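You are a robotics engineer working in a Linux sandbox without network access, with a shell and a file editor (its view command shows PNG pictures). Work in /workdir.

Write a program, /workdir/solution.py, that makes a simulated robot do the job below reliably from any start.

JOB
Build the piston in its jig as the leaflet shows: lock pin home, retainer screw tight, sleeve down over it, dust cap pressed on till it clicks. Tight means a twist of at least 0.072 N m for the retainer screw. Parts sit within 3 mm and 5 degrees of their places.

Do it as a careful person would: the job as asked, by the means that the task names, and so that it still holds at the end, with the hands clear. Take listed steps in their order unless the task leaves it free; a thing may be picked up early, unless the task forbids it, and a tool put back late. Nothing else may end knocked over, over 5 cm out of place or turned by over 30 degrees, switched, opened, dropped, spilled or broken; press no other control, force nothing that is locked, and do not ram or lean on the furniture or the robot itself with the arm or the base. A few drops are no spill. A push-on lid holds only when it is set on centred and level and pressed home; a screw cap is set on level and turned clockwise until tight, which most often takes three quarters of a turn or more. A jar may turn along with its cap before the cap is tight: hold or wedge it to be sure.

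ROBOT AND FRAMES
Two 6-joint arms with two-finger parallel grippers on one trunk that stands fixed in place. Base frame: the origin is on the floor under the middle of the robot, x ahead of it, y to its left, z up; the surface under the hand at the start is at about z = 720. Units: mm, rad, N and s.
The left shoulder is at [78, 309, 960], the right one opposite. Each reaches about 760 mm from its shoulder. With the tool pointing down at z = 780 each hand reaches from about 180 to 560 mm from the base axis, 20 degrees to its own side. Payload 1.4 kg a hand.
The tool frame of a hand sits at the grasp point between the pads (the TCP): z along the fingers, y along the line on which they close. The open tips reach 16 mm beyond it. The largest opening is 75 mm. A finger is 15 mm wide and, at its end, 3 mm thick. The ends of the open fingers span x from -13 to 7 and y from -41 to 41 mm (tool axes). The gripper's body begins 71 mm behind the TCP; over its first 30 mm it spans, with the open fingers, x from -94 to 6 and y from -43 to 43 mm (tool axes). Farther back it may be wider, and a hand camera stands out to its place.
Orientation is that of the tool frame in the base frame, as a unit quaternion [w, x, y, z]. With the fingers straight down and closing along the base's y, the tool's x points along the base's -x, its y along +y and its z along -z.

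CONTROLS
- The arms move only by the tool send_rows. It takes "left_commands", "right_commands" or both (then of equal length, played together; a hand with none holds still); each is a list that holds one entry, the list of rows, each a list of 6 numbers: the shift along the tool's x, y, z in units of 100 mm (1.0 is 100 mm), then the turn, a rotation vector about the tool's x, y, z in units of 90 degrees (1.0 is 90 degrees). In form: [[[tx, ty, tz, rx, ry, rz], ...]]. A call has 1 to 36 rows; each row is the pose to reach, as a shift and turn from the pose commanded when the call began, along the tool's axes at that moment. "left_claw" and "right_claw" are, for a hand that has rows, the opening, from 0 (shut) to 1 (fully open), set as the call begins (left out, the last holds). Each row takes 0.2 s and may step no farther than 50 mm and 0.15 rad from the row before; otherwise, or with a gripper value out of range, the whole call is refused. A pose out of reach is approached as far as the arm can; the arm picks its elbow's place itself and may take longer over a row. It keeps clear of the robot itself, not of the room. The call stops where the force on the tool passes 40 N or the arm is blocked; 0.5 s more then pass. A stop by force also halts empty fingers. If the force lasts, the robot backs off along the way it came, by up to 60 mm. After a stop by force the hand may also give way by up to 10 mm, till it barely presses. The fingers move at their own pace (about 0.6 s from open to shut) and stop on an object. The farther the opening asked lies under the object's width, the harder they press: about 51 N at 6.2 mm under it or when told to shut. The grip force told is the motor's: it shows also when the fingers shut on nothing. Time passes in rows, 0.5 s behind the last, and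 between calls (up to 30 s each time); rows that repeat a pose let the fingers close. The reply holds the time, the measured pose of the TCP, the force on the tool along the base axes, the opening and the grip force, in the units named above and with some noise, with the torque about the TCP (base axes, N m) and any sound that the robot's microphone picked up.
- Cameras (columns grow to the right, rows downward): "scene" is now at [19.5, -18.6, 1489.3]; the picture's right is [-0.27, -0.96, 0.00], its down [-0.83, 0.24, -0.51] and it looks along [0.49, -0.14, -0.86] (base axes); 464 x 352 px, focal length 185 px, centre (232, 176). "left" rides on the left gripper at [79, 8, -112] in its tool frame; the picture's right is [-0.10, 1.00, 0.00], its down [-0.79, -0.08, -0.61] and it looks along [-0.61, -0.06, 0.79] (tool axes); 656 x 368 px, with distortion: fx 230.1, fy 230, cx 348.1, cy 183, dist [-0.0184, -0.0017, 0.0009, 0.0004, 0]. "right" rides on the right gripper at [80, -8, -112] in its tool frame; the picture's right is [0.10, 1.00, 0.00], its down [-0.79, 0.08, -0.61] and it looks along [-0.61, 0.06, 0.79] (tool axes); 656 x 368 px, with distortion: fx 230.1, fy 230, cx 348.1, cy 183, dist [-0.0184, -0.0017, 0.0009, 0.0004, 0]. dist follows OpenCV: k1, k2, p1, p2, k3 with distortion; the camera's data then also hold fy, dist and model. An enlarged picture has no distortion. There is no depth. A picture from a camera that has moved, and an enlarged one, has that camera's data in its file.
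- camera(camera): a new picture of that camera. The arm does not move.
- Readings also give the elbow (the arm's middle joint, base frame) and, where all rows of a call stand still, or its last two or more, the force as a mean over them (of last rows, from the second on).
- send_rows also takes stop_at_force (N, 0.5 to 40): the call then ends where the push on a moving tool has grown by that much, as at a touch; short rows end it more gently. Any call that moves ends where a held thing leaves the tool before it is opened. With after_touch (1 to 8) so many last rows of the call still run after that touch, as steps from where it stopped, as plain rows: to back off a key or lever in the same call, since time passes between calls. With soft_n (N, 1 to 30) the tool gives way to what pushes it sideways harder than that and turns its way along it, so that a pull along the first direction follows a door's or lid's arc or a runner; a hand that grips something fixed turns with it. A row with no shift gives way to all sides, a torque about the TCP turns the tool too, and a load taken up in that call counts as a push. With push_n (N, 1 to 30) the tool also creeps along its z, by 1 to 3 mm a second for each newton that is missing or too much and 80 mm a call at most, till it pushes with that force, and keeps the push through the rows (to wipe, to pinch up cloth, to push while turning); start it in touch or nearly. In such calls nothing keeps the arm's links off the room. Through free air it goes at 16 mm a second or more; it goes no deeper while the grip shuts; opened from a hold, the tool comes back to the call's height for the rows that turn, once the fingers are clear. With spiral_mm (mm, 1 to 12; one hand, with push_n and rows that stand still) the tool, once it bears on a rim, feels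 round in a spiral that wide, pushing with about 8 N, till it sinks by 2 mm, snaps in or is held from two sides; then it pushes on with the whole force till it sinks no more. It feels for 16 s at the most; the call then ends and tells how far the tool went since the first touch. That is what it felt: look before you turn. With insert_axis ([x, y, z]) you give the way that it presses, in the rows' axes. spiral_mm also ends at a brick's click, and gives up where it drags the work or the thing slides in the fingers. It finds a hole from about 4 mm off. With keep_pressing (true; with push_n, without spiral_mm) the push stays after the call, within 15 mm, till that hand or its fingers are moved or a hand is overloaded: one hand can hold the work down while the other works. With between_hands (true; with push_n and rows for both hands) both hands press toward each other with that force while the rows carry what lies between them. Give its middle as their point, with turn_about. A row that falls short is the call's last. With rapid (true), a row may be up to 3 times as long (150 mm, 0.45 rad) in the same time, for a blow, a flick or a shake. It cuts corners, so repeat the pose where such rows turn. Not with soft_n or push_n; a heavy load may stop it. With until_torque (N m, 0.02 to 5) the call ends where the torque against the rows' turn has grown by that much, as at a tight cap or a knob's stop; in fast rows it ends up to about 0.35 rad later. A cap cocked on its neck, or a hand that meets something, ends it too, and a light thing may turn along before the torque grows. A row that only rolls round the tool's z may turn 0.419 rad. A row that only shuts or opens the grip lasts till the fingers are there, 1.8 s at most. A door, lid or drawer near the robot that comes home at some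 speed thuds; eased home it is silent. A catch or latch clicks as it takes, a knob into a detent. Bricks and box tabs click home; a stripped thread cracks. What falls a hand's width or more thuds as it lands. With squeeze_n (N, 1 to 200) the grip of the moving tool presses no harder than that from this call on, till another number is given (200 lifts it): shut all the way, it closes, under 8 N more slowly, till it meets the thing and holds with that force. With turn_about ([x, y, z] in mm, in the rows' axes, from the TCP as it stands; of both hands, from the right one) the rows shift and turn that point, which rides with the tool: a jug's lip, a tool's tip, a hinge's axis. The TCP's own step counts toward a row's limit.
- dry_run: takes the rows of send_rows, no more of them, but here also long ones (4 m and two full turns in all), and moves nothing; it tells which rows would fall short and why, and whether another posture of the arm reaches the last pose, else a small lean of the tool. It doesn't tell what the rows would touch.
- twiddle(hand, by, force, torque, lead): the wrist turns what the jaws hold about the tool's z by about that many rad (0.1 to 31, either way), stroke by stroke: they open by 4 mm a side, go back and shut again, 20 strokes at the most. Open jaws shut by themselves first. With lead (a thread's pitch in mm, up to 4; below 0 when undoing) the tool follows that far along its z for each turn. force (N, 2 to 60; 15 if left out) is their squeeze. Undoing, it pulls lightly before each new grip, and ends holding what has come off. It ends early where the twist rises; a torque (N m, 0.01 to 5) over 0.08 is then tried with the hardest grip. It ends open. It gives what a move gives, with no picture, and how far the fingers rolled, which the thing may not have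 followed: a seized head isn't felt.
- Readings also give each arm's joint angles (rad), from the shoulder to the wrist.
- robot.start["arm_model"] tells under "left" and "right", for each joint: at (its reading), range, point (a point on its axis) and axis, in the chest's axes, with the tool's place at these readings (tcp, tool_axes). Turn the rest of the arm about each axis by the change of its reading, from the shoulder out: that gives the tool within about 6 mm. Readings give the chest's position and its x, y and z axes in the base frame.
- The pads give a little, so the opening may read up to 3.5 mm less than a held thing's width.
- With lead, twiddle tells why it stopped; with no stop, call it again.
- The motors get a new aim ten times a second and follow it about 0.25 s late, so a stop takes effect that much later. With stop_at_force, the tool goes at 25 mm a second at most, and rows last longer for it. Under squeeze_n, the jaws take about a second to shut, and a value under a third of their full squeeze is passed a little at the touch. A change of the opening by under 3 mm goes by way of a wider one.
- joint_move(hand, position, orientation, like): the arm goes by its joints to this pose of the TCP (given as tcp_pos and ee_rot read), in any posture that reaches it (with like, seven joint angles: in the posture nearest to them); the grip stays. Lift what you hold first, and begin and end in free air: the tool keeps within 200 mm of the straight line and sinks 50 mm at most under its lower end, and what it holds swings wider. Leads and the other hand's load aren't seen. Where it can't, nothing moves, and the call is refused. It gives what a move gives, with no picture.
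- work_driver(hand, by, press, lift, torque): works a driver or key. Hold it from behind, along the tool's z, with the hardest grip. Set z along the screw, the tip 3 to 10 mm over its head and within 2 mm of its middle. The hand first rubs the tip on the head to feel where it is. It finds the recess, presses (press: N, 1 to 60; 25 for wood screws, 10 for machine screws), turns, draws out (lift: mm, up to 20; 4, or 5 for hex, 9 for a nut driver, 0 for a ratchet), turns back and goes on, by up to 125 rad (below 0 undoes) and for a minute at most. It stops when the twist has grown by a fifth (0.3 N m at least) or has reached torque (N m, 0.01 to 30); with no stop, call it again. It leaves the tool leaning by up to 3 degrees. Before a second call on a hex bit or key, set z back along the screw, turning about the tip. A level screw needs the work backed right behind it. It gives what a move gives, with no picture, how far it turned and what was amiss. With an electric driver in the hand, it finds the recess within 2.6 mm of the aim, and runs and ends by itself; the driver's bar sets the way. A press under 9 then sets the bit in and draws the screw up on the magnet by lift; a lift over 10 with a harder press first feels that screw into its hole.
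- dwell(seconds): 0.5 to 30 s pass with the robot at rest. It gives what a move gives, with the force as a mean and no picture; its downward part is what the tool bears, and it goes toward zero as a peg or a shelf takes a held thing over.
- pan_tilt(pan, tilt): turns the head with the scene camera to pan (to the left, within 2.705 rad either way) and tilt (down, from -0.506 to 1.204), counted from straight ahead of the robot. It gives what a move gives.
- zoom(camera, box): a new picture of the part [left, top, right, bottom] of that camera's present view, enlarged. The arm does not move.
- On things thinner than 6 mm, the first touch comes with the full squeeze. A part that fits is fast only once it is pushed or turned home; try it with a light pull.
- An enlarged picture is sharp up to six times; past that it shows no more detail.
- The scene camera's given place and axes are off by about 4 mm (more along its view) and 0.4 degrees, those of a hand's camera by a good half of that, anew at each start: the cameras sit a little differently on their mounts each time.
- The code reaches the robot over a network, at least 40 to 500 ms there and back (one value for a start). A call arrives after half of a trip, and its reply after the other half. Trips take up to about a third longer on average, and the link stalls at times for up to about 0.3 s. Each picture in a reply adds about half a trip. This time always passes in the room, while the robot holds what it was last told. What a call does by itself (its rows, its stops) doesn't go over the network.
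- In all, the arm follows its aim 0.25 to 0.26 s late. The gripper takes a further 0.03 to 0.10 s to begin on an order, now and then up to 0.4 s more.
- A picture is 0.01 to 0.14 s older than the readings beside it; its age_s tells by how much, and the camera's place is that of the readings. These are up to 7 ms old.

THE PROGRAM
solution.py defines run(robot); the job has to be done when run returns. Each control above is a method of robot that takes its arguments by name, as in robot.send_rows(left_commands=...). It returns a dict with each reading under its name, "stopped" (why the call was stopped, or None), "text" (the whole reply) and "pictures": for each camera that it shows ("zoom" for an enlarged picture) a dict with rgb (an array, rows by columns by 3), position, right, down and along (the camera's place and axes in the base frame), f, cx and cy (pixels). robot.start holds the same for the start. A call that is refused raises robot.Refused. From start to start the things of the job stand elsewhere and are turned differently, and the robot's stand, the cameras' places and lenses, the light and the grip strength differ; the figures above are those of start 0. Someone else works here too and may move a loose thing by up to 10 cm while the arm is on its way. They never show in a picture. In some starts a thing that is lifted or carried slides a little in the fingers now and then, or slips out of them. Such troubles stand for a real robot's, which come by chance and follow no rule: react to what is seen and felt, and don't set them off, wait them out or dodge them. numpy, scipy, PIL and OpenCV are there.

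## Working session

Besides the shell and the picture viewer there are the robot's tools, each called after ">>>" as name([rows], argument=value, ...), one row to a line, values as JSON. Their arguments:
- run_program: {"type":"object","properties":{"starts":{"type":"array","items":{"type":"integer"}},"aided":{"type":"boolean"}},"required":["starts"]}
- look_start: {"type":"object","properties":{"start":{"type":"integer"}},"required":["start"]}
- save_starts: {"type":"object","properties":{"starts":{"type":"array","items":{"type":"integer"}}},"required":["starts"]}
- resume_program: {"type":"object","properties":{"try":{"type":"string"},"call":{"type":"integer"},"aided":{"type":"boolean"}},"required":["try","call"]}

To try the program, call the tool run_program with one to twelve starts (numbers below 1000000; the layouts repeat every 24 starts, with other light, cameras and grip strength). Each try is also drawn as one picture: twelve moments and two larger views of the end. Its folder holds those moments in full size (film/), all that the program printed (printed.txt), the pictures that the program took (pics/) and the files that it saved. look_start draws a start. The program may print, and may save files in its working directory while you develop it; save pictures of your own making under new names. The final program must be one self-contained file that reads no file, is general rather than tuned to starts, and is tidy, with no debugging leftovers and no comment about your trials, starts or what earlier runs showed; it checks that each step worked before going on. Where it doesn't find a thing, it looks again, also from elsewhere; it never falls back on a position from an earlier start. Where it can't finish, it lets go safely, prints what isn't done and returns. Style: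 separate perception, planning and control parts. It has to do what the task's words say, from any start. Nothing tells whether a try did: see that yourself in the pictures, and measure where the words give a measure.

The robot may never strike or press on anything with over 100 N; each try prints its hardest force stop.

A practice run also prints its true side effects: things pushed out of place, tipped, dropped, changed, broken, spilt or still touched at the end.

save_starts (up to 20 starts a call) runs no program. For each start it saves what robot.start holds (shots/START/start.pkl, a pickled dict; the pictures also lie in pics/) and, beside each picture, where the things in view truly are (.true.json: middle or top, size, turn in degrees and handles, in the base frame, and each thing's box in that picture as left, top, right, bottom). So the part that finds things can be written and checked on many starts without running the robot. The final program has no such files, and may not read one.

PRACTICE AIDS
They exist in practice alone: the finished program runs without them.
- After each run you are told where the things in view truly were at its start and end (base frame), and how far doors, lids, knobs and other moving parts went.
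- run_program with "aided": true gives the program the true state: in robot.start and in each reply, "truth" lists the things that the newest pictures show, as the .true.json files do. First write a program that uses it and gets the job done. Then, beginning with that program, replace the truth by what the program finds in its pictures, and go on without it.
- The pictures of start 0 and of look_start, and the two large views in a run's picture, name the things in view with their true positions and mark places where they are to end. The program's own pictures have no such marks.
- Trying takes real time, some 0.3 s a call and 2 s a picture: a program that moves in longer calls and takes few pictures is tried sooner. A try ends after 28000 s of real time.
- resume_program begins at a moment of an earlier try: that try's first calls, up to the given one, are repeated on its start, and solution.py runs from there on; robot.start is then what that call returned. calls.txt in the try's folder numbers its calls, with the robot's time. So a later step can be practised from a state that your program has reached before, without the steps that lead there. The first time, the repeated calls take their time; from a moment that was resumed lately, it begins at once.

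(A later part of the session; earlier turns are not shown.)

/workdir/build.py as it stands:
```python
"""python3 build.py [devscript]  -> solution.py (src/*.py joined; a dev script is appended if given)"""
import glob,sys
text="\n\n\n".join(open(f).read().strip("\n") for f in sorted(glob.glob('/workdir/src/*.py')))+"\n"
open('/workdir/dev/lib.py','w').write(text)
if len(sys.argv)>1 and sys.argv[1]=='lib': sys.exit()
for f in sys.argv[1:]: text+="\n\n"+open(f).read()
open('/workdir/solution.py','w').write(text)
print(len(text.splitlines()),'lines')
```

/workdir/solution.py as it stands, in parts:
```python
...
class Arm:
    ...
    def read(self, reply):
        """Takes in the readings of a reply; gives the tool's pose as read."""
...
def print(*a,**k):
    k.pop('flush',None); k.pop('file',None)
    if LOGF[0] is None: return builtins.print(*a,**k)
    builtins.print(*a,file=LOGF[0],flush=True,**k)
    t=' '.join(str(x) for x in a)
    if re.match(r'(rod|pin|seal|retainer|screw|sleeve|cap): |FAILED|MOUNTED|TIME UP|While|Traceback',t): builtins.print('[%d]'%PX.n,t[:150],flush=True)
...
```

```bash
cd /workdir; cat src/32_eyes.py
```

```text
class Eyes:
    """Takes the pictures and turns them into views of the bench."""

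    def __init__(self, robot, bench, arms):
        self.robot, self.bench, self.arms = robot, bench, arms
        self.gains = {camera: white_balance(picture["rgb"]) for camera, picture in robot.start["pictures"].items()}
        self.head, self.first_view, self.first_poses = None, None, {}
        self.refuted, self.last_seen = [], {}

    def screens(self):
        """All that can stand in a camera's way."""
        hands = [(hand_shape(round(arm.width)), arm.tool) for arm in self.arms]
        loads = [(self.bench.shapes[arm.load], arm.tool @ arm.grip) for arm in self.arms if arm.load]
        return self.bench.things() + hands + loads

    def zoom(self, camera, box):
        picture = self.robot.zoom(camera=camera, box=[int(round(b)) for b in box])["pictures"]["zoom"]
        return {**picture, "rgb": np.uint8(np.minimum(picture["rgb"] * self.gains[camera] + 0.5, 255))}

    def face_bench(self, pan):
        self.robot.pan_tilt(pan=pan, tilt=1.0)
        picture = self.robot.camera(camera="scene")["pictures"]["scene"]
        self.head = View(picture["rgb"], picture["f"], (picture["cx"], picture["cy"]), camera_pose(picture))

    def overview(self, columns=3):
        """The bench as the head sees it, put together from enlarged pictures."""
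        uv = self.head.project(np.array([[x, y, TABLE] for x in AREA[:, 0] for y in AREA[:, 1]]))
        top, bottom = self.head.project(np.array([[700, 0, TABLE + 170], [AREA[0, 0], 0, TABLE]]))[:, 1]
        width = int(np.ceil(0.88 * np.ptp(uv[:, 0]) / columns / 29)) * 29
        height = width * 22 // 29
        rows = int(np.ceil((bottom - top) / height - 0.25))
        left, top = int(uv[:, 0].mean() - columns * width / 2), int(min(top, (top + bottom - rows * height) / 2 + 4))
        tiles = [[self.zoom("scene", [u, v, u + width, v + height]) for u in left + width * np.arange(columns)]
                 for v in top + height * np.arange(rows)]
        first = tiles[0][0]
        rgb = np.vstack([np.hstack([tile["rgb"] for tile in row]) for row in tiles])
        return View(rgb, first["f"], (first["cx"], first["cy"]), self.head.pose)

    def survey(self):
        """Looks for all things with the head's camera."""
        view, bench = self.overview(), self.bench
        leaflet = find_leaflet(view)
        bench.poses.clear()
        if leaflet:
            bench.add("leaflet", *leaflet)
        for name in KINDS:
            self.pick_out(view, name)
        bench.turn_board()
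        self.first_view, self.first_poses = view, dict(bench.poses)

    def survey_again(self):
        """Looks whether the loose things are still in their places, and finds those that are not; gives the view."""
        view, bench = self.overview(), self.bench
        for name in [name for name in ("board", *PARTS) if name in bench.poses and name not in bench.mounted]:
            kind, T, view.screens = KINDS[name], bench.poses[name], self.screens()
            view.dull[:] = 0
            fit = settle_on(view, kind, T[None], 6, height=3)
            if fit and fit.seen > 0.7 and fit.score < kind.least + 0.08:
                del bench.poses[name]
                self.pick_out(view, name)
                bench.poses.setdefault(name, T)
        bench.turn_board()
        return view

    def mark_known(self, view, name):
        """Marks what is known to be something else than the thing; a part may lie on the board."""
        view.screens = self.screens()
        beneath = self.bench.shapes["board"] if name in PARTS else None
        view.dull = grown(view.silhouette([thing for thing in view.screens if thing[0] is not beneath]), 2)

    def mark_unchanged(self, view, name):
        """Marks what an overview has in common with the first one, or what has moved but is known."""
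        shapes, poses, view.screens = self.bench.shapes, self.bench.poses, self.screens()
        changed = differences(view, self.first_view) | view.silhouette([(shapes[name], self.first_poses[name])])
        parts = view.silhouette([(shapes[other], poses[other]) for other in PARTS if other in poses])
        view.dull = 1 - grown(changed, 2) | grown(parts, 2)

    def pick_out(self, view, name):
        """Looks in a view for a thing that lies as it is laid out."""
        kind = KINDS[name]
        self.mark_known(view, name)
        for spots, least in ((self.bench.pedestals(name), 0.38), (coloured_spots(view, kind, kind.colour), kind.least),
                             (coloured_spots(view, kind, "metal"), kind.least + 0.1)):
            fits = find(view, kind, kind.rests, spots, 0.58 if kind.radius > 20 else 1)
            if fits and fits[0].score > least:
                self.bench.poses[name] = fits[0].pose
                break

    def likely_poses(self, view, name):
        """Where in a view a lost part may lie, the likeliest first; where a closer look has shown none comes last."""
        kind, ranked = KINDS[name], []
        spots = coloured_spots(view, kind, kind.colour) + coloured_spots(view, kind, "metal")
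        for fit in find(view, kind, kind.fallen, spots):
            middle = place(fit.pose, kind.middle)
            refuted = any(other == name and norm(middle - point) < 15 for other, point in self.refuted)
            score = fit.score * (1 - 0.7 * view.dull[view.silhouette([(kind.shape, fit.pose)]) > 0].mean())
            if score > 0.5 * kind.least:
                ranked.append((score + 0.1 * (norm(middle - self.last_seen.get(name, 0)) < 130) - 0.25 * refuted, fit.pose))
        return [T for _, T in sorted(ranked, key=lambda item: -item[0])]

    def forget(self, name, refuted=False):
        """Notes that a thing has to be looked for; refuted says that it is not where it was believed to be."""
        if name in self.bench.poses:
            if refuted:
                self.refuted.append((name, self.bench.middle(name)))
            else:
                self.last_seen[name] = self.bench.middle(name)
            del self.bench.poses[name]

    def look(self, arm, centre, radius):
        """An enlarged view of a ball from a hand's camera."""
        pose, lens = arm.camera, arm.lens
        local = place(inv(pose), centre)
        if local[2] < 0.3 * norm(local):
            raise Trouble(f"the {arm.side} camera does not face what it should see")
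        middle = np.array([lens["cx"], lens["cy"]]) + lens["f"] * local[:2] / local[2]
        half = lens["size"] * np.clip(lens["f"] * radius * norm(local) / local[2] ** 2 / lens["size"][1], 1 / 12, 0.5)
        middle = np.clip(middle, half, lens["size"] - half)
        picture = self.zoom(arm.side, np.r_[middle - half, middle + half])
        arm.read_camera(picture)
        view = View(picture["rgb"], picture["f"], (picture["cx"], picture["cy"]), arm.camera)
        view.screens = self.screens()
        return view

    def fit_mount(self, arm):
        """Finds where the camera sits on the hand from its picture of the open fingers."""
        fingers, mount = hand_shape(round(arm.width)), arm.model.mount
        view = self.look(arm, place(arm.tool, [0, 0, 4]), 36)
        view.pose, view.screens = mount, []
        fits = [Fit([view], fingers, T, belief(T, 2, 0.004, mount[:3, 3])) for T in slide(view, fingers, HERE[None], 7)]
        if fits and fits[0].edges > 0.3:
            arm.model.mount = inv(fits[0].pose) @ mount
        return bool(fits) and fits[0].edges > 0.3

    def sight_jig(self, arm, reach):
        """Teaches the arm's model with one picture of the jig, which may show up to reach mm off its place."""
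        shape, jig = self.bench.shapes["jig"], self.bench.poses["jig"]
        view = self.look(arm, place(jig, 35 * Z), 72 + reach)
        turned = shift(jig[:3, 3]) @ spin(view.pose[:3, 2], np.array([0, -1, 1]) * reach * 0.1 * DEG) @ frame(jig[:3, :3])
        fits = [Fit([view], shape, T, belief(T, 15, 0.1), WIDE)
                for T in slide(view, shape, turned, reach)[:2]]
        fit = best_fit(fits)
        if fit is None or fit.edges < 0.42:
            return False
        arm.model.learn(arm.posture, jig @ inv(fit.pose) @ view.pose, jig, fit.information)
        return True

    def register(self, arm, view):
        """Sets a view, and the arm that took it, true on the jig."""
        shape, jig = self.bench.shapes["jig"], self.bench.poses["jig"]
        turn = adjoint(frame(jig[:3, :3].T))
        prior = np.linalg.inv(turn @ arm.model.doubt(arm.posture, jig[:3, 3], 3) @ turn.T)
        fits = [Fit([view], shape, jig, prior)]
        if fits[0].edges < 0.55:
            fits += [Fit([view], shape, T, prior, anchor=jig) for T in slide(view, shape, jig[None], 14)]
        fit = max(fits, key=lambda f: f.edges)
        if fit.edges < 0.35:
            raise Trouble(f"the {arm.side} camera does not make out the jig")
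        view.pose = jig @ inv(fit.pose) @ view.pose
        arm.model.set_true(arm.posture, view.pose @ inv(arm.model.mount))
        view.screens = self.screens()
        return fit

    def examine(self, arm, name, fallen=False):
        """Finds a loose thing anew in a hand's picture, near where it is believed to lie; a fallen one may lie any way."""
        kind, T, middle = KINDS[name], self.bench.poses[name], self.bench.middle(name)
        reach, height = 25 if fallen else 12, min(4, kind.radius / 8)
        arm.model.trim = np.zeros(6)
        view = self.look(arm, middle, kind.radius + reach)
        turns = np.arange(-21, 22, 3) * DEG if len(kind.headings(T)) > 1 else np.zeros(1)
        fits = [] if fallen else [settle_on(view, kind, swung(T, middle, turns), reach, height)]
        if fallen or len(turns) > 1 and not (fits[0] and fits[0].score > 0.55):
            fits += [settle_on(view, kind, kind.lying(rest, middle, kind.headings(rest)), reach, height)
                     for rest in (kind.fallen if fallen else kind.rests)]
        fits = [fit for fit in fits if fit and fit.score > 0.28]
        if fallen:
            best = self.likeliest_fall(view, name, fits, tumbled(view, kind, middle, reach))
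        else:
            best = max(fits, key=lambda fit: fit.score + 0.04 * (fit is fits[0]), default=None)
        if best:
            self.take_in(arm, name, best)
        return best

    def likeliest_fall(self, view, name, laid, tilted):
        """Of the fits to a fallen thing, the one that explains the most of the picture and is borne by something."""
        kind, best, most = KINDS[name], None, 0
        longest = max([kind.radius] + [fit.extent for fit in laid + tilted])
        for fit in laid + tilted:
            share = accounts_for(view, kind, fit.pose, self.bench.middle(name))
            height, apart = self.bench.gaps(name, fit.pose)
            afloat = height if height < 5 else min(height, apart)
            merit = 0.6 * fit.score + 0.4 * fit.extent / longest + 0.5 * share - 0.035 * np.clip(abs(afloat) - 4, 0, 8)
            if fit in tilted:
                merit -= 0.05 if apart < 6 else 0.2
                fit.anchor = shift(-afloat * Z) @ fit.pose
            if merit > most and fit.score > (0.28 if apart > -8 else 0.45) and fit.extent / kind.radius + 3 * share > 3.5:
                best, most = fit, merit
        return best

    def refine(self, arm, name):
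        """A last look at a loose thing from close by; it counts only if it nearly bears out what is believed."""
        kind, T, middle = KINDS[name], self.bench.poses[name], self.bench.middle(name)
        view = self.look(arm, middle, kind.radius + 5)
        prior = belief(T, 1.5, 0.015, kind.middle)
        starts = [T, *slide(view, kind.shape, T[None], 4, True)]
        fit = best_fit(Fit([view], kind.shape, start, prior, WIDE, T) for start in starts)
        if fit.score < 0.15 and fit.seen > 0.6:
            raise Trouble(f"the {name} is no longer there")
        if fit.score > 0.28 and fit.seen > 0.4 and norm(place(fit.pose, kind.middle) - middle) < 5:
            self.take_in(arm, name, fit)
        return fit

    def take_in(self, arm, name, fit):
        """Notes where a hand has seen a thing. Its height is known, so a small error in that is the arm's."""
        middle = KINDS[name].middle
        sunk = shift(np.clip(place(fit.anchor, middle) - place(fit.pose, middle), -4, 4) * Z)
        arm.model.set_true(arm.posture, sunk @ arm.tool)
        self.bench.poses[name] = sunk @ fit.pose

    def fit_load(self, arm, views, shifts, turns):
        """Fits what a hand holds. It may have slid or turned between the pads, and a screw may lean toward one of them."""
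        kind, T = KINDS[arm.load], arm.tool @ arm.grip
        shape, pinch = kind.shape, place(inv(arm.grip), 9 * Z)
        views = [view.around(place(T, kind.middle), 1.5 * kind.radius + 12) or view for view in views]
        views = [view for view in views if view.outline(shape, T)[4].sum() >= 12] or views[:1]

        def best(some, starts, bonus):
            """The fit from the first start is kept unless another is better by the bonus; one view tells little of depth."""
            depth = np.array([np.inf, np.inf, 0.5 if len(some) == 1 else np.inf])
            fits = [Fit(some, shape, start, belief(start, shifts, turns, pinch, arm.tool)
                        + belief(start, depth, np.inf, pinch, some[0].pose), WIDE) for start in starts]
            changes = np.array([(angle_between(fit.pose[:3, 2], T[:3, 2]), norm(place(fit.pose - T, pinch))) for fit in fits])
            return fits[np.argmax(merits(fits) - changes @ [0.25, 0.008] + bonus * (np.arange(len(fits)) == 0))]

        def turned(view, pose, axis):
            """The likeliest poses in a view of those turned about an axis of the tool between the pads."""
            pivot = arm.tool @ shift(9 * Z)
            return slide(view, shape, pivot @ spin(axis, np.arange(-36, 37, 3) * DEG) @ inv(pivot) @ pose, 6)

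        fit = best(views, [T], 0)
        if len(views) > 1 and fit.worst > 0.45 and (not shape.thread or fit.ribs > 0.1):
            return fit
        start = T
        for axis in [X, Y] if shape.thread else [Y]:
            fit = best(views[:1], [start, *turned(views[0], start, axis)[:4]], 0.03 * len(views))
            start = fit.pose
        if len(views) > 1:
            depths = np.outer([0, -2, 2, -4, 4, -6, 6], unit(start[:3, 3] - views[0].eye))
            fit = best(views, [T, *shift(depths) @ start, *turned(views[1], T, Y)[:2]], 0.05)
        return fit

    def check_grip(self, arm):
        """Measures how a part sits in the hand, unless another thing stands before it."""
        kind, T = KINDS[arm.load], arm.tool @ arm.grip
        view = self.look(arm, place(T, kind.middle), kind.radius + 6)
        view.screens, screens = self.bench.things(), view.screens
        if view.screened(place(T, kind.shape.skin)).mean() < 0.2:
            view.screens = screens
            fit = self.fit_load(arm, [view], np.array([2.5, 0.7, 2.5]), np.array([0.04, 0.08, 0.04]))
            if fit.edges > 0.3:
                arm.grip = inv(arm.tool) @ fit.pose

    def set_true(self, arm, toward=None):
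        """Sets an arm true on a picture of the jig, which reaches out toward a point; gives whether that worked."""
        jig = place(self.bench.poses["jig"], 35 * Z)
        toward = jig if toward is None else toward
        try:
            self.register(arm, self.look(arm, (jig + toward) / 2, 60 + norm(jig - toward) / 2))
        except Trouble:
            return False
        return True

    def views_of(self, arms, point, radius):
        """Views of a ball near the jig from the hands that can be set true on the jig."""
        views = [self.look(arm, point, radius) for arm in arms if self.set_true(arm, point)]
        if not views:
            raise Trouble("no camera makes out the jig")
        for view in views:
            view.screens = self.screens()
        return views

    def follow_stack(self, name, views):
        """Refines the place of the stack, which has some play in the jig, on one of its parts."""
        if name != "jig":
            shape, T = self.bench.shapes[name], self.bench.poses[name]
            starts = [T] + [start for view in views for start in slide(view, shape, T[None], 5, True)]
            fits = [Fit(views, shape, start, belief(T, np.array([1.5, 1.5, 0.3]), 0.005)) for start in starts]
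            fit = max(fits, key=lambda f: f.edges + 0.03 * (f is fits[0]))
            if fit.edges > 0.4 and fit.seen > 0.15:
                self.bench.shift_stack((fit.pose - T)[:3, 3] * [1, 1, 0])
                for view in views:
                    view.screens = self.screens()
            return fit

    def inspect(self, arms, part):
        """Measures a part that is believed to be at or near its seat; forgets its place if it is not there."""
        kind = KINDS[part.name]
        views = self.views_of(arms, place(self.bench.poses[part.name], part.shown), min(kind.radius, 35) + 10)
        self.follow_stack(part.on, views)
        return self.fit_at_seat(part, views)

    def fit_at_seat(self, part, views):
        """Tells apart whether a part is home, stands before its seat or, if it is small, has toppled there."""
        kind, T, seat = KINDS[part.name], self.bench.poses[part.name], self.bench.seat(part)
        home = seat @ spin(Z, bearing((inv(seat) @ T)[:3, 0]))
        starts = np.array([T, home, part.before(home, part.short)])
        starts = [*starts, *(start for view in views for start in slide(view, kind.shape, starts, 8)[:2])]
        for upset in kind.upsets if kind.radius < 10 else []:
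            toppled = shift((seat[2, 3] - TABLE) * Z) @ kind.lying(upset, seat[:3, 3], kind.headings(upset))
            starts += [start for view in views for start in slide(view, kind.shape, toppled, 18, True)[:3]]
        fits = [Fit(views, kind.shape, start, belief(start, 1.5, 0.04), WIDE) for start in starts]
        leans = np.array([angle_between(fit.pose[:3, 2], seat[:3, 2]) for fit in fits])
        fit = fits[np.argmax(merits(fits) - 0.5 * np.minimum(leans, 0.1))]
        if fit.score > 0.22:
            self.bench.poses[part.name] = fit.pose
        else:
            del self.bench.poses[part.name]
        return fit

    def gauge_stack(self, arms):
        """Gives where the screw's seat is now."""
        self.follow_stack("retainer", self.views_of(arms, self.bench.seat(PARTS["screw"])[:3, 3], 30))
        return shift(self.bench.seat(PARTS["screw"])[:3, 3])

    def measure(self, arm, observers, part):
        """Measures where a held part is, and the thing that it goes onto, from two sides."""
        T, kind = arm.tool @ arm.grip, KINDS[part.name]
        size = min(kind.radius, 45)
        views = self.views_of([arm, *observers], place(T, part.tip + unit(kind.middle - part.tip) * 0.5 * size), size + 16)
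        self.follow_stack(part.on, views)
        fit = self.fit_load(arm, views, 1.5, 0.04)
        if fit.edges < 0.3:
            raise Trouble(f"the {part.name} is not to be seen in the hand")
        arm.grip = inv(arm.tool) @ fit.pose
```

```bash
cd /workdir; cat src/41_grasps.py
```

```text
def raised(T, height):
    """The tool's pose moved as straight up as it can be without a step toward either jaw."""
    jaws = T[..., :3, 1]
    return shift(height * unit(Z - jaws[..., 2:] * jaws)) @ T


def askew(T, angle):
    """The tool's pose swung about the upright between its fingertips."""
    return swung(T, place(T, 11 * Z), angle)


class Move:
    """A hand's grasp on a part (the tool in the part's frame), and the pose in which it sets the part down."""

    def __init__(self, part, arm, hold, grasp, goal, cost):
        self.part, self.arm, self.hold, self.grasp, self.goal, self.cost = part, arm, hold, grasp, goal, cost
        self.spare, self.skew, self.seats, self.topples = 15, 0.0, False, False

    @property
    def opening(self):
        return min(OPEN, self.hold.width + self.spare)

    def tool_on(self, T):
        """The tool's pose in which the jaws shut on the part at T."""
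        return askew(T @ self.grasp, self.skew)


class GraspPlanner:
    """Chooses hand and grasp so that a part can be both picked up and put where it has to go."""

    LIFT = 30.0
    # how much wider than the part the jaws open, how far askew they come (degrees), and what that costs
    STYLES = ((18, 0, 0), (11, 0, 1.5), (7, 0, 4), (26, 20, 5), (26, -20, 5), (34, 38, 8), (34, -38, 8))

    def __init__(self, planner):
        self.planner, self.bench = planner, planner.bench
        self.failures = []

    def ease(self, arm, poses, level=6.0):
        """How awkward each of the tool's poses is for the arm; infinite out of reach or down on the table."""
        q = arm.kinematics.solve(poses)
        slack = arm.kinematics.slack(q)
        corners = np.array([[80, 0, -115, 1], [-90, 30, -55, 1], [-90, -30, -55, 1]])
        cost = 0.25 / np.maximum(slack, 0.01) + 0.6 * q[..., 4] ** 2 + 0.1 * q[..., 5] ** 2
        cost += level * poses[..., 2, 1] ** 2 + 0.8 * (1 + poses[..., 2, 2])
        for failed, posture in self.failures:
            cost += 2.5 * (failed is arm) * np.exp(-((q - posture) ** 2).sum(-1) / 0.5 ** 2)
        return np.where((slack > 0.08) & ((poses[..., 2, :] @ corners.T).min(-1) > TABLE + 8), cost, np.inf)

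    @staticmethod
    def leverage(poses, seat):
        """How far the soft wrist stands beside the axis of a seat, in units of half the hand's length."""
        return norm(place(inv(seat) @ poses, [-44, 0, -240])[:, :2], axis=1) / 120

    def with_room(self, arm, cost, poses, opening, needed, but=()):
        """Adds to the costs what it takes to be in these poses with the jaws so far open."""
        cost, some = cost.copy(), np.isfinite(cost)
        if some.any():
            q = arm.model.solve(poses[some], 2)
            room = self.planner.clearance(arm, q, opening, NO_BALLS, but, True)
            cost[some] += np.where(room > needed, 2 / np.maximum(room - needed + 1, 1) + self.planner.risk(arm, q, opening), np.inf)
        return cost

    def pick_costs(self, arm, hold, part, T, spare, skew=0.0):
        if skew and not hold.slim:
            return np.full(len(hold.grasps), np.inf)
        poses, opening = askew(T @ hold.grasps, skew), min(OPEN, hold.width + spare)
        cost = self.with_room(arm, self.ease(arm, poses), poses, opening, 0.3)
        cost = self.with_room(arm, cost, poses, hold.width, 0.3, [part.name])
        for lift in (0.3 * self.LIFT, self.LIFT):
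            cost = self.with_room(arm, cost, raised(poses, lift), opening, 0.3)
        some = np.isfinite(cost)
        for lift in (12, 50) * some.any().item():
            eyes = (raised(poses[some], lift) @ arm.model.mount)[:, :3, 3]
            cost[some] += 2.5 * self.planner.things_hide(eyes, place(T, KINDS[part.name].middle), [part.name])
        return cost

    def seat_costs(self, arm, hold, part, seat):
        skin = place(part.before(seat, part.entry + 14), KINDS[part.name].shape.skin)
        if not hold.seats or any(p.distance(skin).min() < 8 for p in self.bench.prisms([part.name, *self.bench.mounted])):
            return np.full(len(hold.grasps), np.inf)
        poses, above = (part.before(seat, distance) @ hold.grasps for distance in (part.short + hold.early, part.entry + 14))
        cost = (self.ease(arm, poses) + self.ease(arm, above)) / 2
        cost += (0.1 + part.force / 16) * self.leverage(poses, seat) ** 2 + hold.early / 2
        cost = self.with_room(arm, cost, poses, hold.width + 10, 2, [part.name])
        for slip in shift(9 * Z) @ spin(Y, np.array([-5, 5]) * DEG) @ shift(-9 * Z):
            cost += 2 * np.isinf(self.with_room(arm, cost, poses @ slip, hold.width, -1, [part.name]))
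        return self.with_room(arm, cost, above, hold.width, 6, [part.name])

    def costs(self, method, part, *arguments):
        return {(arm, hold): method(arm, hold, part, *arguments) for arm in self.planner.arms for hold in part.holds}

    @staticmethod
    def link(part, first, second, goal):
        """The best move with the costs first at the one end and second at the other."""
        moves = []
        for arm, hold in first:
            total = first[arm, hold] + hold.least_alike(second[arm, hold])
            a = total.argmin()
            b = np.where(hold.alike == hold.alike[a], second[arm, hold], np.inf).argmin()
            moves.append(Move(part, arm, hold, hold.grasps[a], goal @ hold.grasps[b] @ inv(hold.grasps[a]), total[a]))
        return min(moves, key=lambda move: move.cost)

    def best_move(self, part):
        """The move that seats a part or, if that is awkward, lays it out better."""
        seat = self.bench.seat(part)
        seats = self.costs(self.seat_costs, part, seat)
        moves = []
        for spare, skew, penalty in self.STYLES:
            if moves and moves[0].cost < penalty + 9:
                break
            picks = self.costs(self.pick_costs, part, self.bench.poses[part.name], spare, skew * DEG)
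            new = [self.link(part, picks, seats, seat)]
            new[0].seats = True
            if min([new[0].cost + penalty] + [move.cost for move in moves]) > 9:
                new += self.lay_outs(part, min(spare, 18), picks, seats)
            for move in new:
                move.spare, move.skew, move.cost = spare, skew * DEG, move.cost + penalty
            moves = sorted(moves + new, key=lambda move: move.cost)
        return moves[0]

    def choose(self, part):
        """The next move toward seating a part; it may take another part out of the way."""
        bench, move = self.bench, self.best_move(part)
        places = np.array([bench.middle(part.name), part.before(bench.seat(part), part.entry)[:3, 3]])
        for other in PARTS.values():
            if move.cost < 13 or other is part or other.name in bench.mounted or other.name not in bench.poses:
                continue
            if norm(places - bench.middle(other.name), axis=1).min() < 170:
                kept = bench.poses.pop(other.name)
                freed = self.best_move(part).cost
                bench.poses[other.name] = kept
                if freed < min(move.cost - 6, 1e3):
                    picks = self.costs(self.pick_costs, other, kept, 15)
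                    asides = self.lay_outs(other, 15, picks, picks)
                    if asides:
                        return min(asides, key=lambda aside: aside.cost)
        if not np.isfinite(move.cost):
            raise Trouble(f"no hand can get at the {part.name}")
        return move

    def choose_push(self, part, seat):
        """The hand, and the pose of its shut fingers on the part, that push it home with the least strain on the wrist."""
        moves, now = [], self.bench.poses[part.name]
        poses = seat @ part.push.grasps
        for arm in self.planner.arms:
            cost = self.ease(arm, poses, 1.0) + 2 * self.leverage(poses, seat) ** 2
            cost[cost > np.sort(cost)[150]] = np.inf
            cost = self.with_room(arm, cost, poses, 0, 6, [part.name])
            cost = self.with_room(arm, cost, part.before(now, 3) @ part.push.grasps, 0, 2)
            cost = self.with_room(arm, cost, part.before(now, 12) @ part.push.grasps, 0, 6)
            moves.append(Move(part, arm, part.push, part.push.grasps[cost.argmin()], seat, cost.min()))
        move = min(moves, key=lambda move: move.cost)
        if not np.isfinite(move.cost):
            raise Trouble(f"no hand can push the {part.name}")
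        return move

    def choose_stroke(self, seat, arms, steps):
        """A hand, and its poses along an easy clockwise stroke about the screw, of up to so many steps of 10 degrees."""
        headings, best = np.arange(180, -181, -10) * DEG, (-np.inf, None, None)
        for arm in arms:
            toward = bearing(seat[:3, 3] - arm.kinematics.base)
            for grasp in TURNING:
                poses = shift(seat[:3, 3]) @ spin(Z, toward + headings) @ grasp
                cost = self.ease(arm, poses) + 3 * angle_between(grasp[:3, 2], -Z)
                for height in (3, 30):
                    cost = self.with_room(arm, cost, shift(height * Z) @ poses, 22, 2, ["screw"])
                for a, b in itertools.combinations(range(len(poses)), 2):
                    if 3 <= b - a <= steps and (b - a) / 2 - cost[a:b + 1].max() > best[0]:
                        best = (b - a) / 2 - cost[a:b + 1].max(), arm, poses[a:b + 1]
        if best[1] is None:
            raise Trouble("no hand can turn the screw")
        return best[1:]

    def free_spots(self, part, count=6):
        """Spots on the table with room for a part and a hand; later parts keep out of the pin's way to the jig."""
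        x, y = grid(np.arange(300, 540, 20.0), np.arange(-300, 301, 20.0))
        spots = np.c_[x, y, np.full(len(x), TABLE + 10)]
        prisms = self.bench.prisms([part.name])
        if part.name not in ("rod", "pin"):
            prisms.append(Prism(self.bench.poses["jig"] @ shift(-150 * X), [150, 80, 50]))
        room = np.min([prism.distance(spots) for prism in prisms], 0) - KINDS[part.name].radius
        merit, chosen = np.where(room > 12, np.minimum(room, 60) - abs(y) / 15 - abs(x - 400) / 8, -np.inf), []
        while len(chosen) < count and np.isfinite(merit).any():
            chosen.append(spots[merit.argmax()])
            merit[norm(spots - chosen[-1], axis=1) < 75] = -np.inf
        return chosen

    def lay_outs(self, part, spare, picks, seats):
        """Moves to free spots, with the cost of going on from there to the seat added."""
        kind, kept = KINDS[part.name], self.bench.poses[part.name]
        picks = {key: cost for key, cost in picks.items() if np.isfinite(cost).any()}
        seats = {key: cost for key, cost in seats.items() if np.isfinite(cost).any()}
        lays = [(rest, rest) for rest in kind.stable] + [(pose, HERE) for pose in kind.toppling if kept[2, 2] < 0]
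        lays = np.array([[kind.lying(pose, spot, heading * DEG) for pose in lay] for spot in self.free_spots(part) for lay in lays
                         for heading in range(0, 360, 30 if abs(lay[0][2, 2]) < 0.99 else 360)])
        if not (picks and seats and len(lays)):
            return []

        def estimate(costs, poses):
            totals = []
            for (arm, hold), cost in costs.items():
                cost = hold.least_alike(cost)
                some = np.isfinite(cost)
                totals.append((self.ease(arm, poses[:, None] @ hold.grasps[some]) + cost[some]).min(1))
            return np.min(totals, 0)

        moves = []
        for T, rest in lays[np.argsort(estimate(picks, lays[:, 0]) + np.minimum(estimate(seats, lays[:, 1]), 30))[:12]]:
            self.bench.poses[part.name] = T
            move = self.link(part, picks, {key: self.pick_costs(*key, part, T, spare) for key in picks}, T)
            if np.isfinite(move.cost):
                self.bench.poses[part.name] = rest
                again = {key: self.pick_costs(*key, part, rest, 18) for key in seats}
                move.cost += min(self.link(part, seats, again, rest).cost, 30)
                move.topples = not np.allclose(T, rest)
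                moves.append(move)
            if len(moves) == 3:
                break
        self.bench.poses[part.name] = kept
        return moves

    def letting_go(self, move, goal):
        """The tool's pose that sets a part down at the goal, or as nearly so as it still can after a slide in the fingers."""
        arm, kind = move.arm, KINDS[move.part.name]
        tools = between(goal @ inv(arm.grip), goal @ move.grasp, 4)
        tools = shift(np.outer(kind.lowest(goal) - kind.lowest(tools @ arm.grip), Z)) @ tools
        room = np.minimum(self.planner.clearance(arm, arm.model.solve(tools), extra=NO_BALLS, alone=True), 0)
        return shift(min(-room.max(), 8) * Z) @ tools[room.argmax()]
```

```bash
cd /workdir; ls pics | head; ls dev | tr '\n' ' '
```

```text
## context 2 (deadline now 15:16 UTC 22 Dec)
src/*.py = final-form pieces; `python3 build.py [dev script]` joins them into solution.py (and dev/lib.py). Closed-form IK in src/22_kinematics.py.
ILC test (runs 013/014): approach of 20 mm in 8 rows with all joints moving >=0.8 deg repeats to ~0.5 mm/axis (0.1-0.2 deg per joint); twist/reversal do not help -> tap, check depth, retry.
__pycache__ a1.pkl a1.py a2.pkl a2.py a3.pkl a3.py a4.py a5.py a6.py a7.py a8.py b2.py calib.py dv.py e1.py e2.py e3.py e4.py e5.py e_base.py e_ilc.py e_ilc2.py e_single.py e_survey.py ed.py ex.py harness.py jigm.py kin.py lg.py lib.py mont.py off.py p.sh parts.py posed.pkl poses0.pkl poses1.pkl poses10.pkl poses11.pkl poses2.pkl poses3.pkl poses4.pkl poses5.pkl poses6.pkl poses7.pkl poses8.pkl poses9.pkl setp.py st.py t1.py t10.py t11.py t12.py t13.py t14.py t15.py t16.py t17.py t18.py t19.py t2.py t20.py t21.py t22.py t23.py t24.py t25.py t26.py t27.py t28.py t29.py t3.py t30.py t31.py t32.py t33.py t34.py t35.py t36.py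 t37.py t38.py t39.py t4.py t40.py t41.py t42.py t43.py t44.py t45.py t46.py t5.py t50.py t51.py t52.py t53.py t54.py t55.py t56.py t57.py t58.py t59.py t6.py t60.py t61.py t62.py t7.py t8.py t9.py vis.py vw.py z.py 
```

```bash
cd /workdir; python3 build.py; cat > dev/unused.py <<'E'
import ast,collections,re
src=open('/workdir/solution.py').read(); t=ast.parse(src)
uses=collections.Counter()
for n in ast.walk(t):
    if isinstance(n,ast.Name) and isinstance(n.ctx,ast.Load): uses[n.id]+=1
    if isinstance(n,ast.Attribute) and isinstance(n.ctx,ast.Load): uses[n.attr]+=1
for n in ast.walk(t):
    if isinstance(n,(ast.FunctionDef,ast.ClassDef)) and not uses[n.name] and not n.name.startswith('__'): print('unused def',n.name,n.lineno)
    if isinstance(n,ast.Name) and isinstance(n.ctx,ast.Store) and not uses[n.id] and n.id!='_': print('unused name',n.id,n.lineno)
    if isinstance(n,ast.Attribute) and isinstance(n.ctx,ast.Store) and not uses[n.attr]: print('unused attr',n.attr,n.lineno)
    if isinstance(n,(ast.Import,ast.ImportFrom)):
        for a in n.names:
            if not uses[(a.asname or a.name)]: print('unused import',a.name)
    if isinstance(n,ast.FunctionDef):
        loc=collections.Counter(m.id for m in ast.walk(n) if isinstance(m,ast.Name) and isinstance(m.ctx,ast.Load))
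        for a in n.args.args:
            if not loc[a.arg] and a.arg!='self': print('unused arg',n.name,a.arg,n.lineno)
        for m in ast.walk(n):
            if isinstance(m,ast.Name) and isinstance(m.ctx,ast.Store) and not loc[m.id] and m.id!='_': print('unused local',n.name,m.id,m.lineno)
# return values that nobody takes
stm=collections.Counter(n.value.func.attr if isinstance(n.value.func,ast.Attribute) else getattr(n.value.func,'id','') for n in ast.walk(t) if isinstance(n,ast.Expr) and isinstance(n.value,ast.Call))
for n in ast.walk(t):
    if isinstance(n,ast.FunctionDef) and any(isinstance(m,ast.Return) and m.value is not None for m in ast.walk(n)) and uses[n.name] and stm[n.name]==uses[n.name]: print('result unused',n.name,n.lineno)
print('long lines',[(i+1,len(l)) for i,l in enumerate(src.splitlines()) if len(l)>130])
print('comments:'); [print(i+1,l.strip()) for i,l in enumerate(src.splitlines()) if '#' in l and '====' not in l]
E
python3 dev/unused.py
```

```text
2878 lines
result unused learn 864
result unused fit_mount 1441
result unused sight_jig 1451
result unused register 1464
result unused refine 1516
result unused follow_stack 1598
result unused inspect 1611
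long lines [(877, 131), (1165, 134), (1170, 135), (1769, 134), (1875, 132), (2303, 133), (2449, 131), (2679, 135)]
comments:
31 # Geometry
142 # Models
895 # Perception
898 # colour: typical RGB, spread of the hue, spread of the brightness (both on a log scale)
1198 # All that is not mat counts as metal, so what is too long or too large for the thing has to go.
1237 # From close by, a fit may have caught on a neighbouring edge.
1654 # Planning
1846 # how much wider than the part the jaws open, how far askew they come (degrees), and what that costs
2047 # Control
2779 # The job
```

```bash
cd /workdir; ls runs | head -20; for d in runs/002* runs/003* runs/004*; do echo $d; ls $d $d/pics | head -40 | tr '\n' ' '; echo; done; ls pics
```

```text
002_start1
003_start1
005_start4
006_start4
007_start10
007_start4
007_start6
008_start4
009_start4
010_start4
011_start4
012_start1
012_start3
012_start7
013_start4
013_start7
014_start4
015_start0
015_start1
015_start10
runs/002_start1
runs/002_start1: pics  runs/002_start1/pics: 000_scene.png 
runs/003_start1
runs/003_start1: calls.txt film.png jig.png leaf.png leafa.png leafb.png leafc.png leafd.png p1.png p2.png parts.png printed.txt solution.py 
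runs/004*
ls: cannot access 'runs/003_start1/pics': No such file or directory
ls: cannot access 'runs/004*': No such file or directory
ls: cannot access 'runs/004*/pics': No such file or directory
```

View /workdir/runs/003_start1/leaf.png

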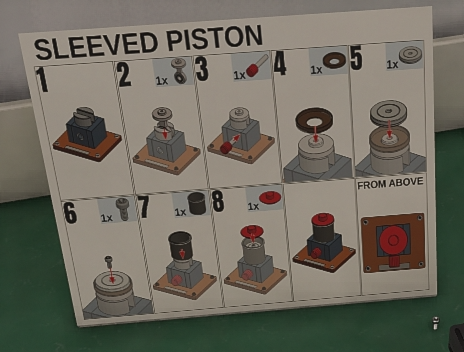

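```bash
cd /workdir; grep -nE '^ *(27[2-9]|280)\b' runs/035_start78/calls.txt | cut -c1-330; grep -h "left the tool" runs/03[0-5]*/printed.txt | cut -c1-110; grep -h -A1 "left the tool" runs/0[2-3]*/printed.txt | cut -c1-90 | head -60
```

```text
272:272 687.0 s send_rows
273:273 690.5 s send_rows
274:274 690.8 s zoom
275:275 695.1 s send_rows
276:276 696.2 s joint_move
277:277 697.2 s joint_move
278:278 700.2 s send_rows
279:279 704.1 s send_rows
280:280 704.5 s zoom
   [reply 351] stopped in row 7 (right hand): the held thing left the tool; the commanded pose is now the meas
screw: the right arm was stopped: stopped in row 7 (right hand): the held thing left the tool; the commanded p
   [reply 560] stopped in row 10 (left hand): the held thing left the tool; the commanded pose is now the meas
   [reply 588] stopped in row 8 (right hand): the held thing left the tool; the commanded pose is now the meas
   [reply 624] stopped in row 12 (right hand): the held thing left the tool; the commanded pose is now the mea
[277] retainer: the right arm was stopped: stopped in row 13 (right hand): the held thing left the tool; the c
<run_path>.Trouble: the right arm was stopped: stopped in row 5 (right hand): the held thi
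--
   [reply 128] stopped in row 18 (left hand): the held thing left the tool; the commanded 
pin: the left arm was stopped: stopped in row 18 (left hand): the held thing left the tool
   [reply 130] left joints allow a turn about the tool's z of: [1.396, -2.793] ["left join
--
   [reply 607] stopped in row 5 (right hand): the held thing left the tool; the commanded 
screw: the right arm was stopped: stopped in row 5 (right hand): the held thing left the t
   [reply 609] right joints allow a turn about the tool's z of: [0.524, -1.047] ["right jo
--
   [reply 769] stopped in row 7 (right hand): the held thing left the tool; the commanded 
   [reply 771] left_mean force: [0.09, -0.41, -0.01] ['left_mean force', 'right_mean force
--
   [reply 1055] stopped in row 6 (right hand): the held thing left the tool; the commanded
   [reply 1057] left_mean force: [0.15, -0.12, -0.04] ['left_mean force', 'right_mean forc
--
   [reply 1122] stopped in row 8 (right hand): the held thing left the tool; the commanded
   [reply 1124] left_mean force: [0.04, 0.1, -0.04] ['left_mean force', 'right_mean force'
--
   [reply 1219] stopped in row 9 (right hand): the held thing left the tool; the commanded
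   [reply 1221] left_mean force: [0.24, -0.07, -0.18] ['left_mean force', 'right_mean forc
--
   [reply 1558] stopped in row 5 (right hand): the held thing left the tool; the commanded
   [reply 1560] left_mean force: [-0.02, 0.02, -0.1] ['left_mean force', 'right_mean force
--
   [reply 1721] stopped in row 7 (right hand): the held thing left the tool; the commanded
   [reply 1723] left_mean force: [-0.03, -0.05, -0.06] ['left_mean force', 'right_mean for
--
   [reply 1737] stopped in row 9 (right hand): the held thing left the tool; the commanded
   [reply 1739] left_mean force: [-0.15, -0.08, 0.01] ['left_mean force', 'right_mean forc
--
   [reply 1749] stopped in row 8 (right hand): the held thing left the tool; the commanded
   [reply 1751] left_mean force: [0.1, 0.04, 0.14] ['left_mean force', 'right_mean force',
--
   [reply 1763] stopped in row 10 (right hand): the held thing left the tool; the commande
   [reply 1765] left_mean force: [0.15, -0.05, -0.02] ['left_mean force', 'right_mean forc
--
   [reply 1781] stopped in row 7 (right hand): the held thing left the tool; the commanded
   [reply 1783] left_mean force: [0.04, -0.09, 0.07] ['left_mean force', 'right_mean force
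--
   [reply 1826] stopped in row 12 (right hand): the held thing left the tool; the commande
   [reply 1828] left_mean force: [-0.16, 0.15, -0.14] ['left_mean force', 'right_mean forc
--
   [reply 1865] stopped in row 11 (right hand): the held thing left the tool; the commande
   [reply 1867] left_mean force: [0.05, -0.05, 0.02] ['left_mean force', 'right_mean force
--
   [reply 2175] stopped in row 21 (right hand): the held thing left the tool; the commande
   [reply 2177] left_mean force: [0.1, 0.03, -0.15] ['left_mean force', 'right_mean force'
--
   [reply 2195] stopped in row 19 (right hand): the held thing left the tool; the commande
   [reply 2197] left_mean force: [0.04, -0.01, -0.03] ['left_mean force', 'right_mean forc
--
   [reply 2241] stopped in row 16 (right hand): the held thing left the tool; the commande
   [reply 2243] left_mean force: [0.11, -0.03, 0.09] ['left_mean force', 'right_mean force
--
   [reply 2386] stopped in row 6 (right hand): the held thing left the tool; the commanded
screw: the right arm was stopped: stopped in row 6 (right hand): the held thing left the t
FAILED screw the screw is not home after 6 tries
--
   [reply 1456] stopped in row 19 (right hand): the held thing left the tool; the commande
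```

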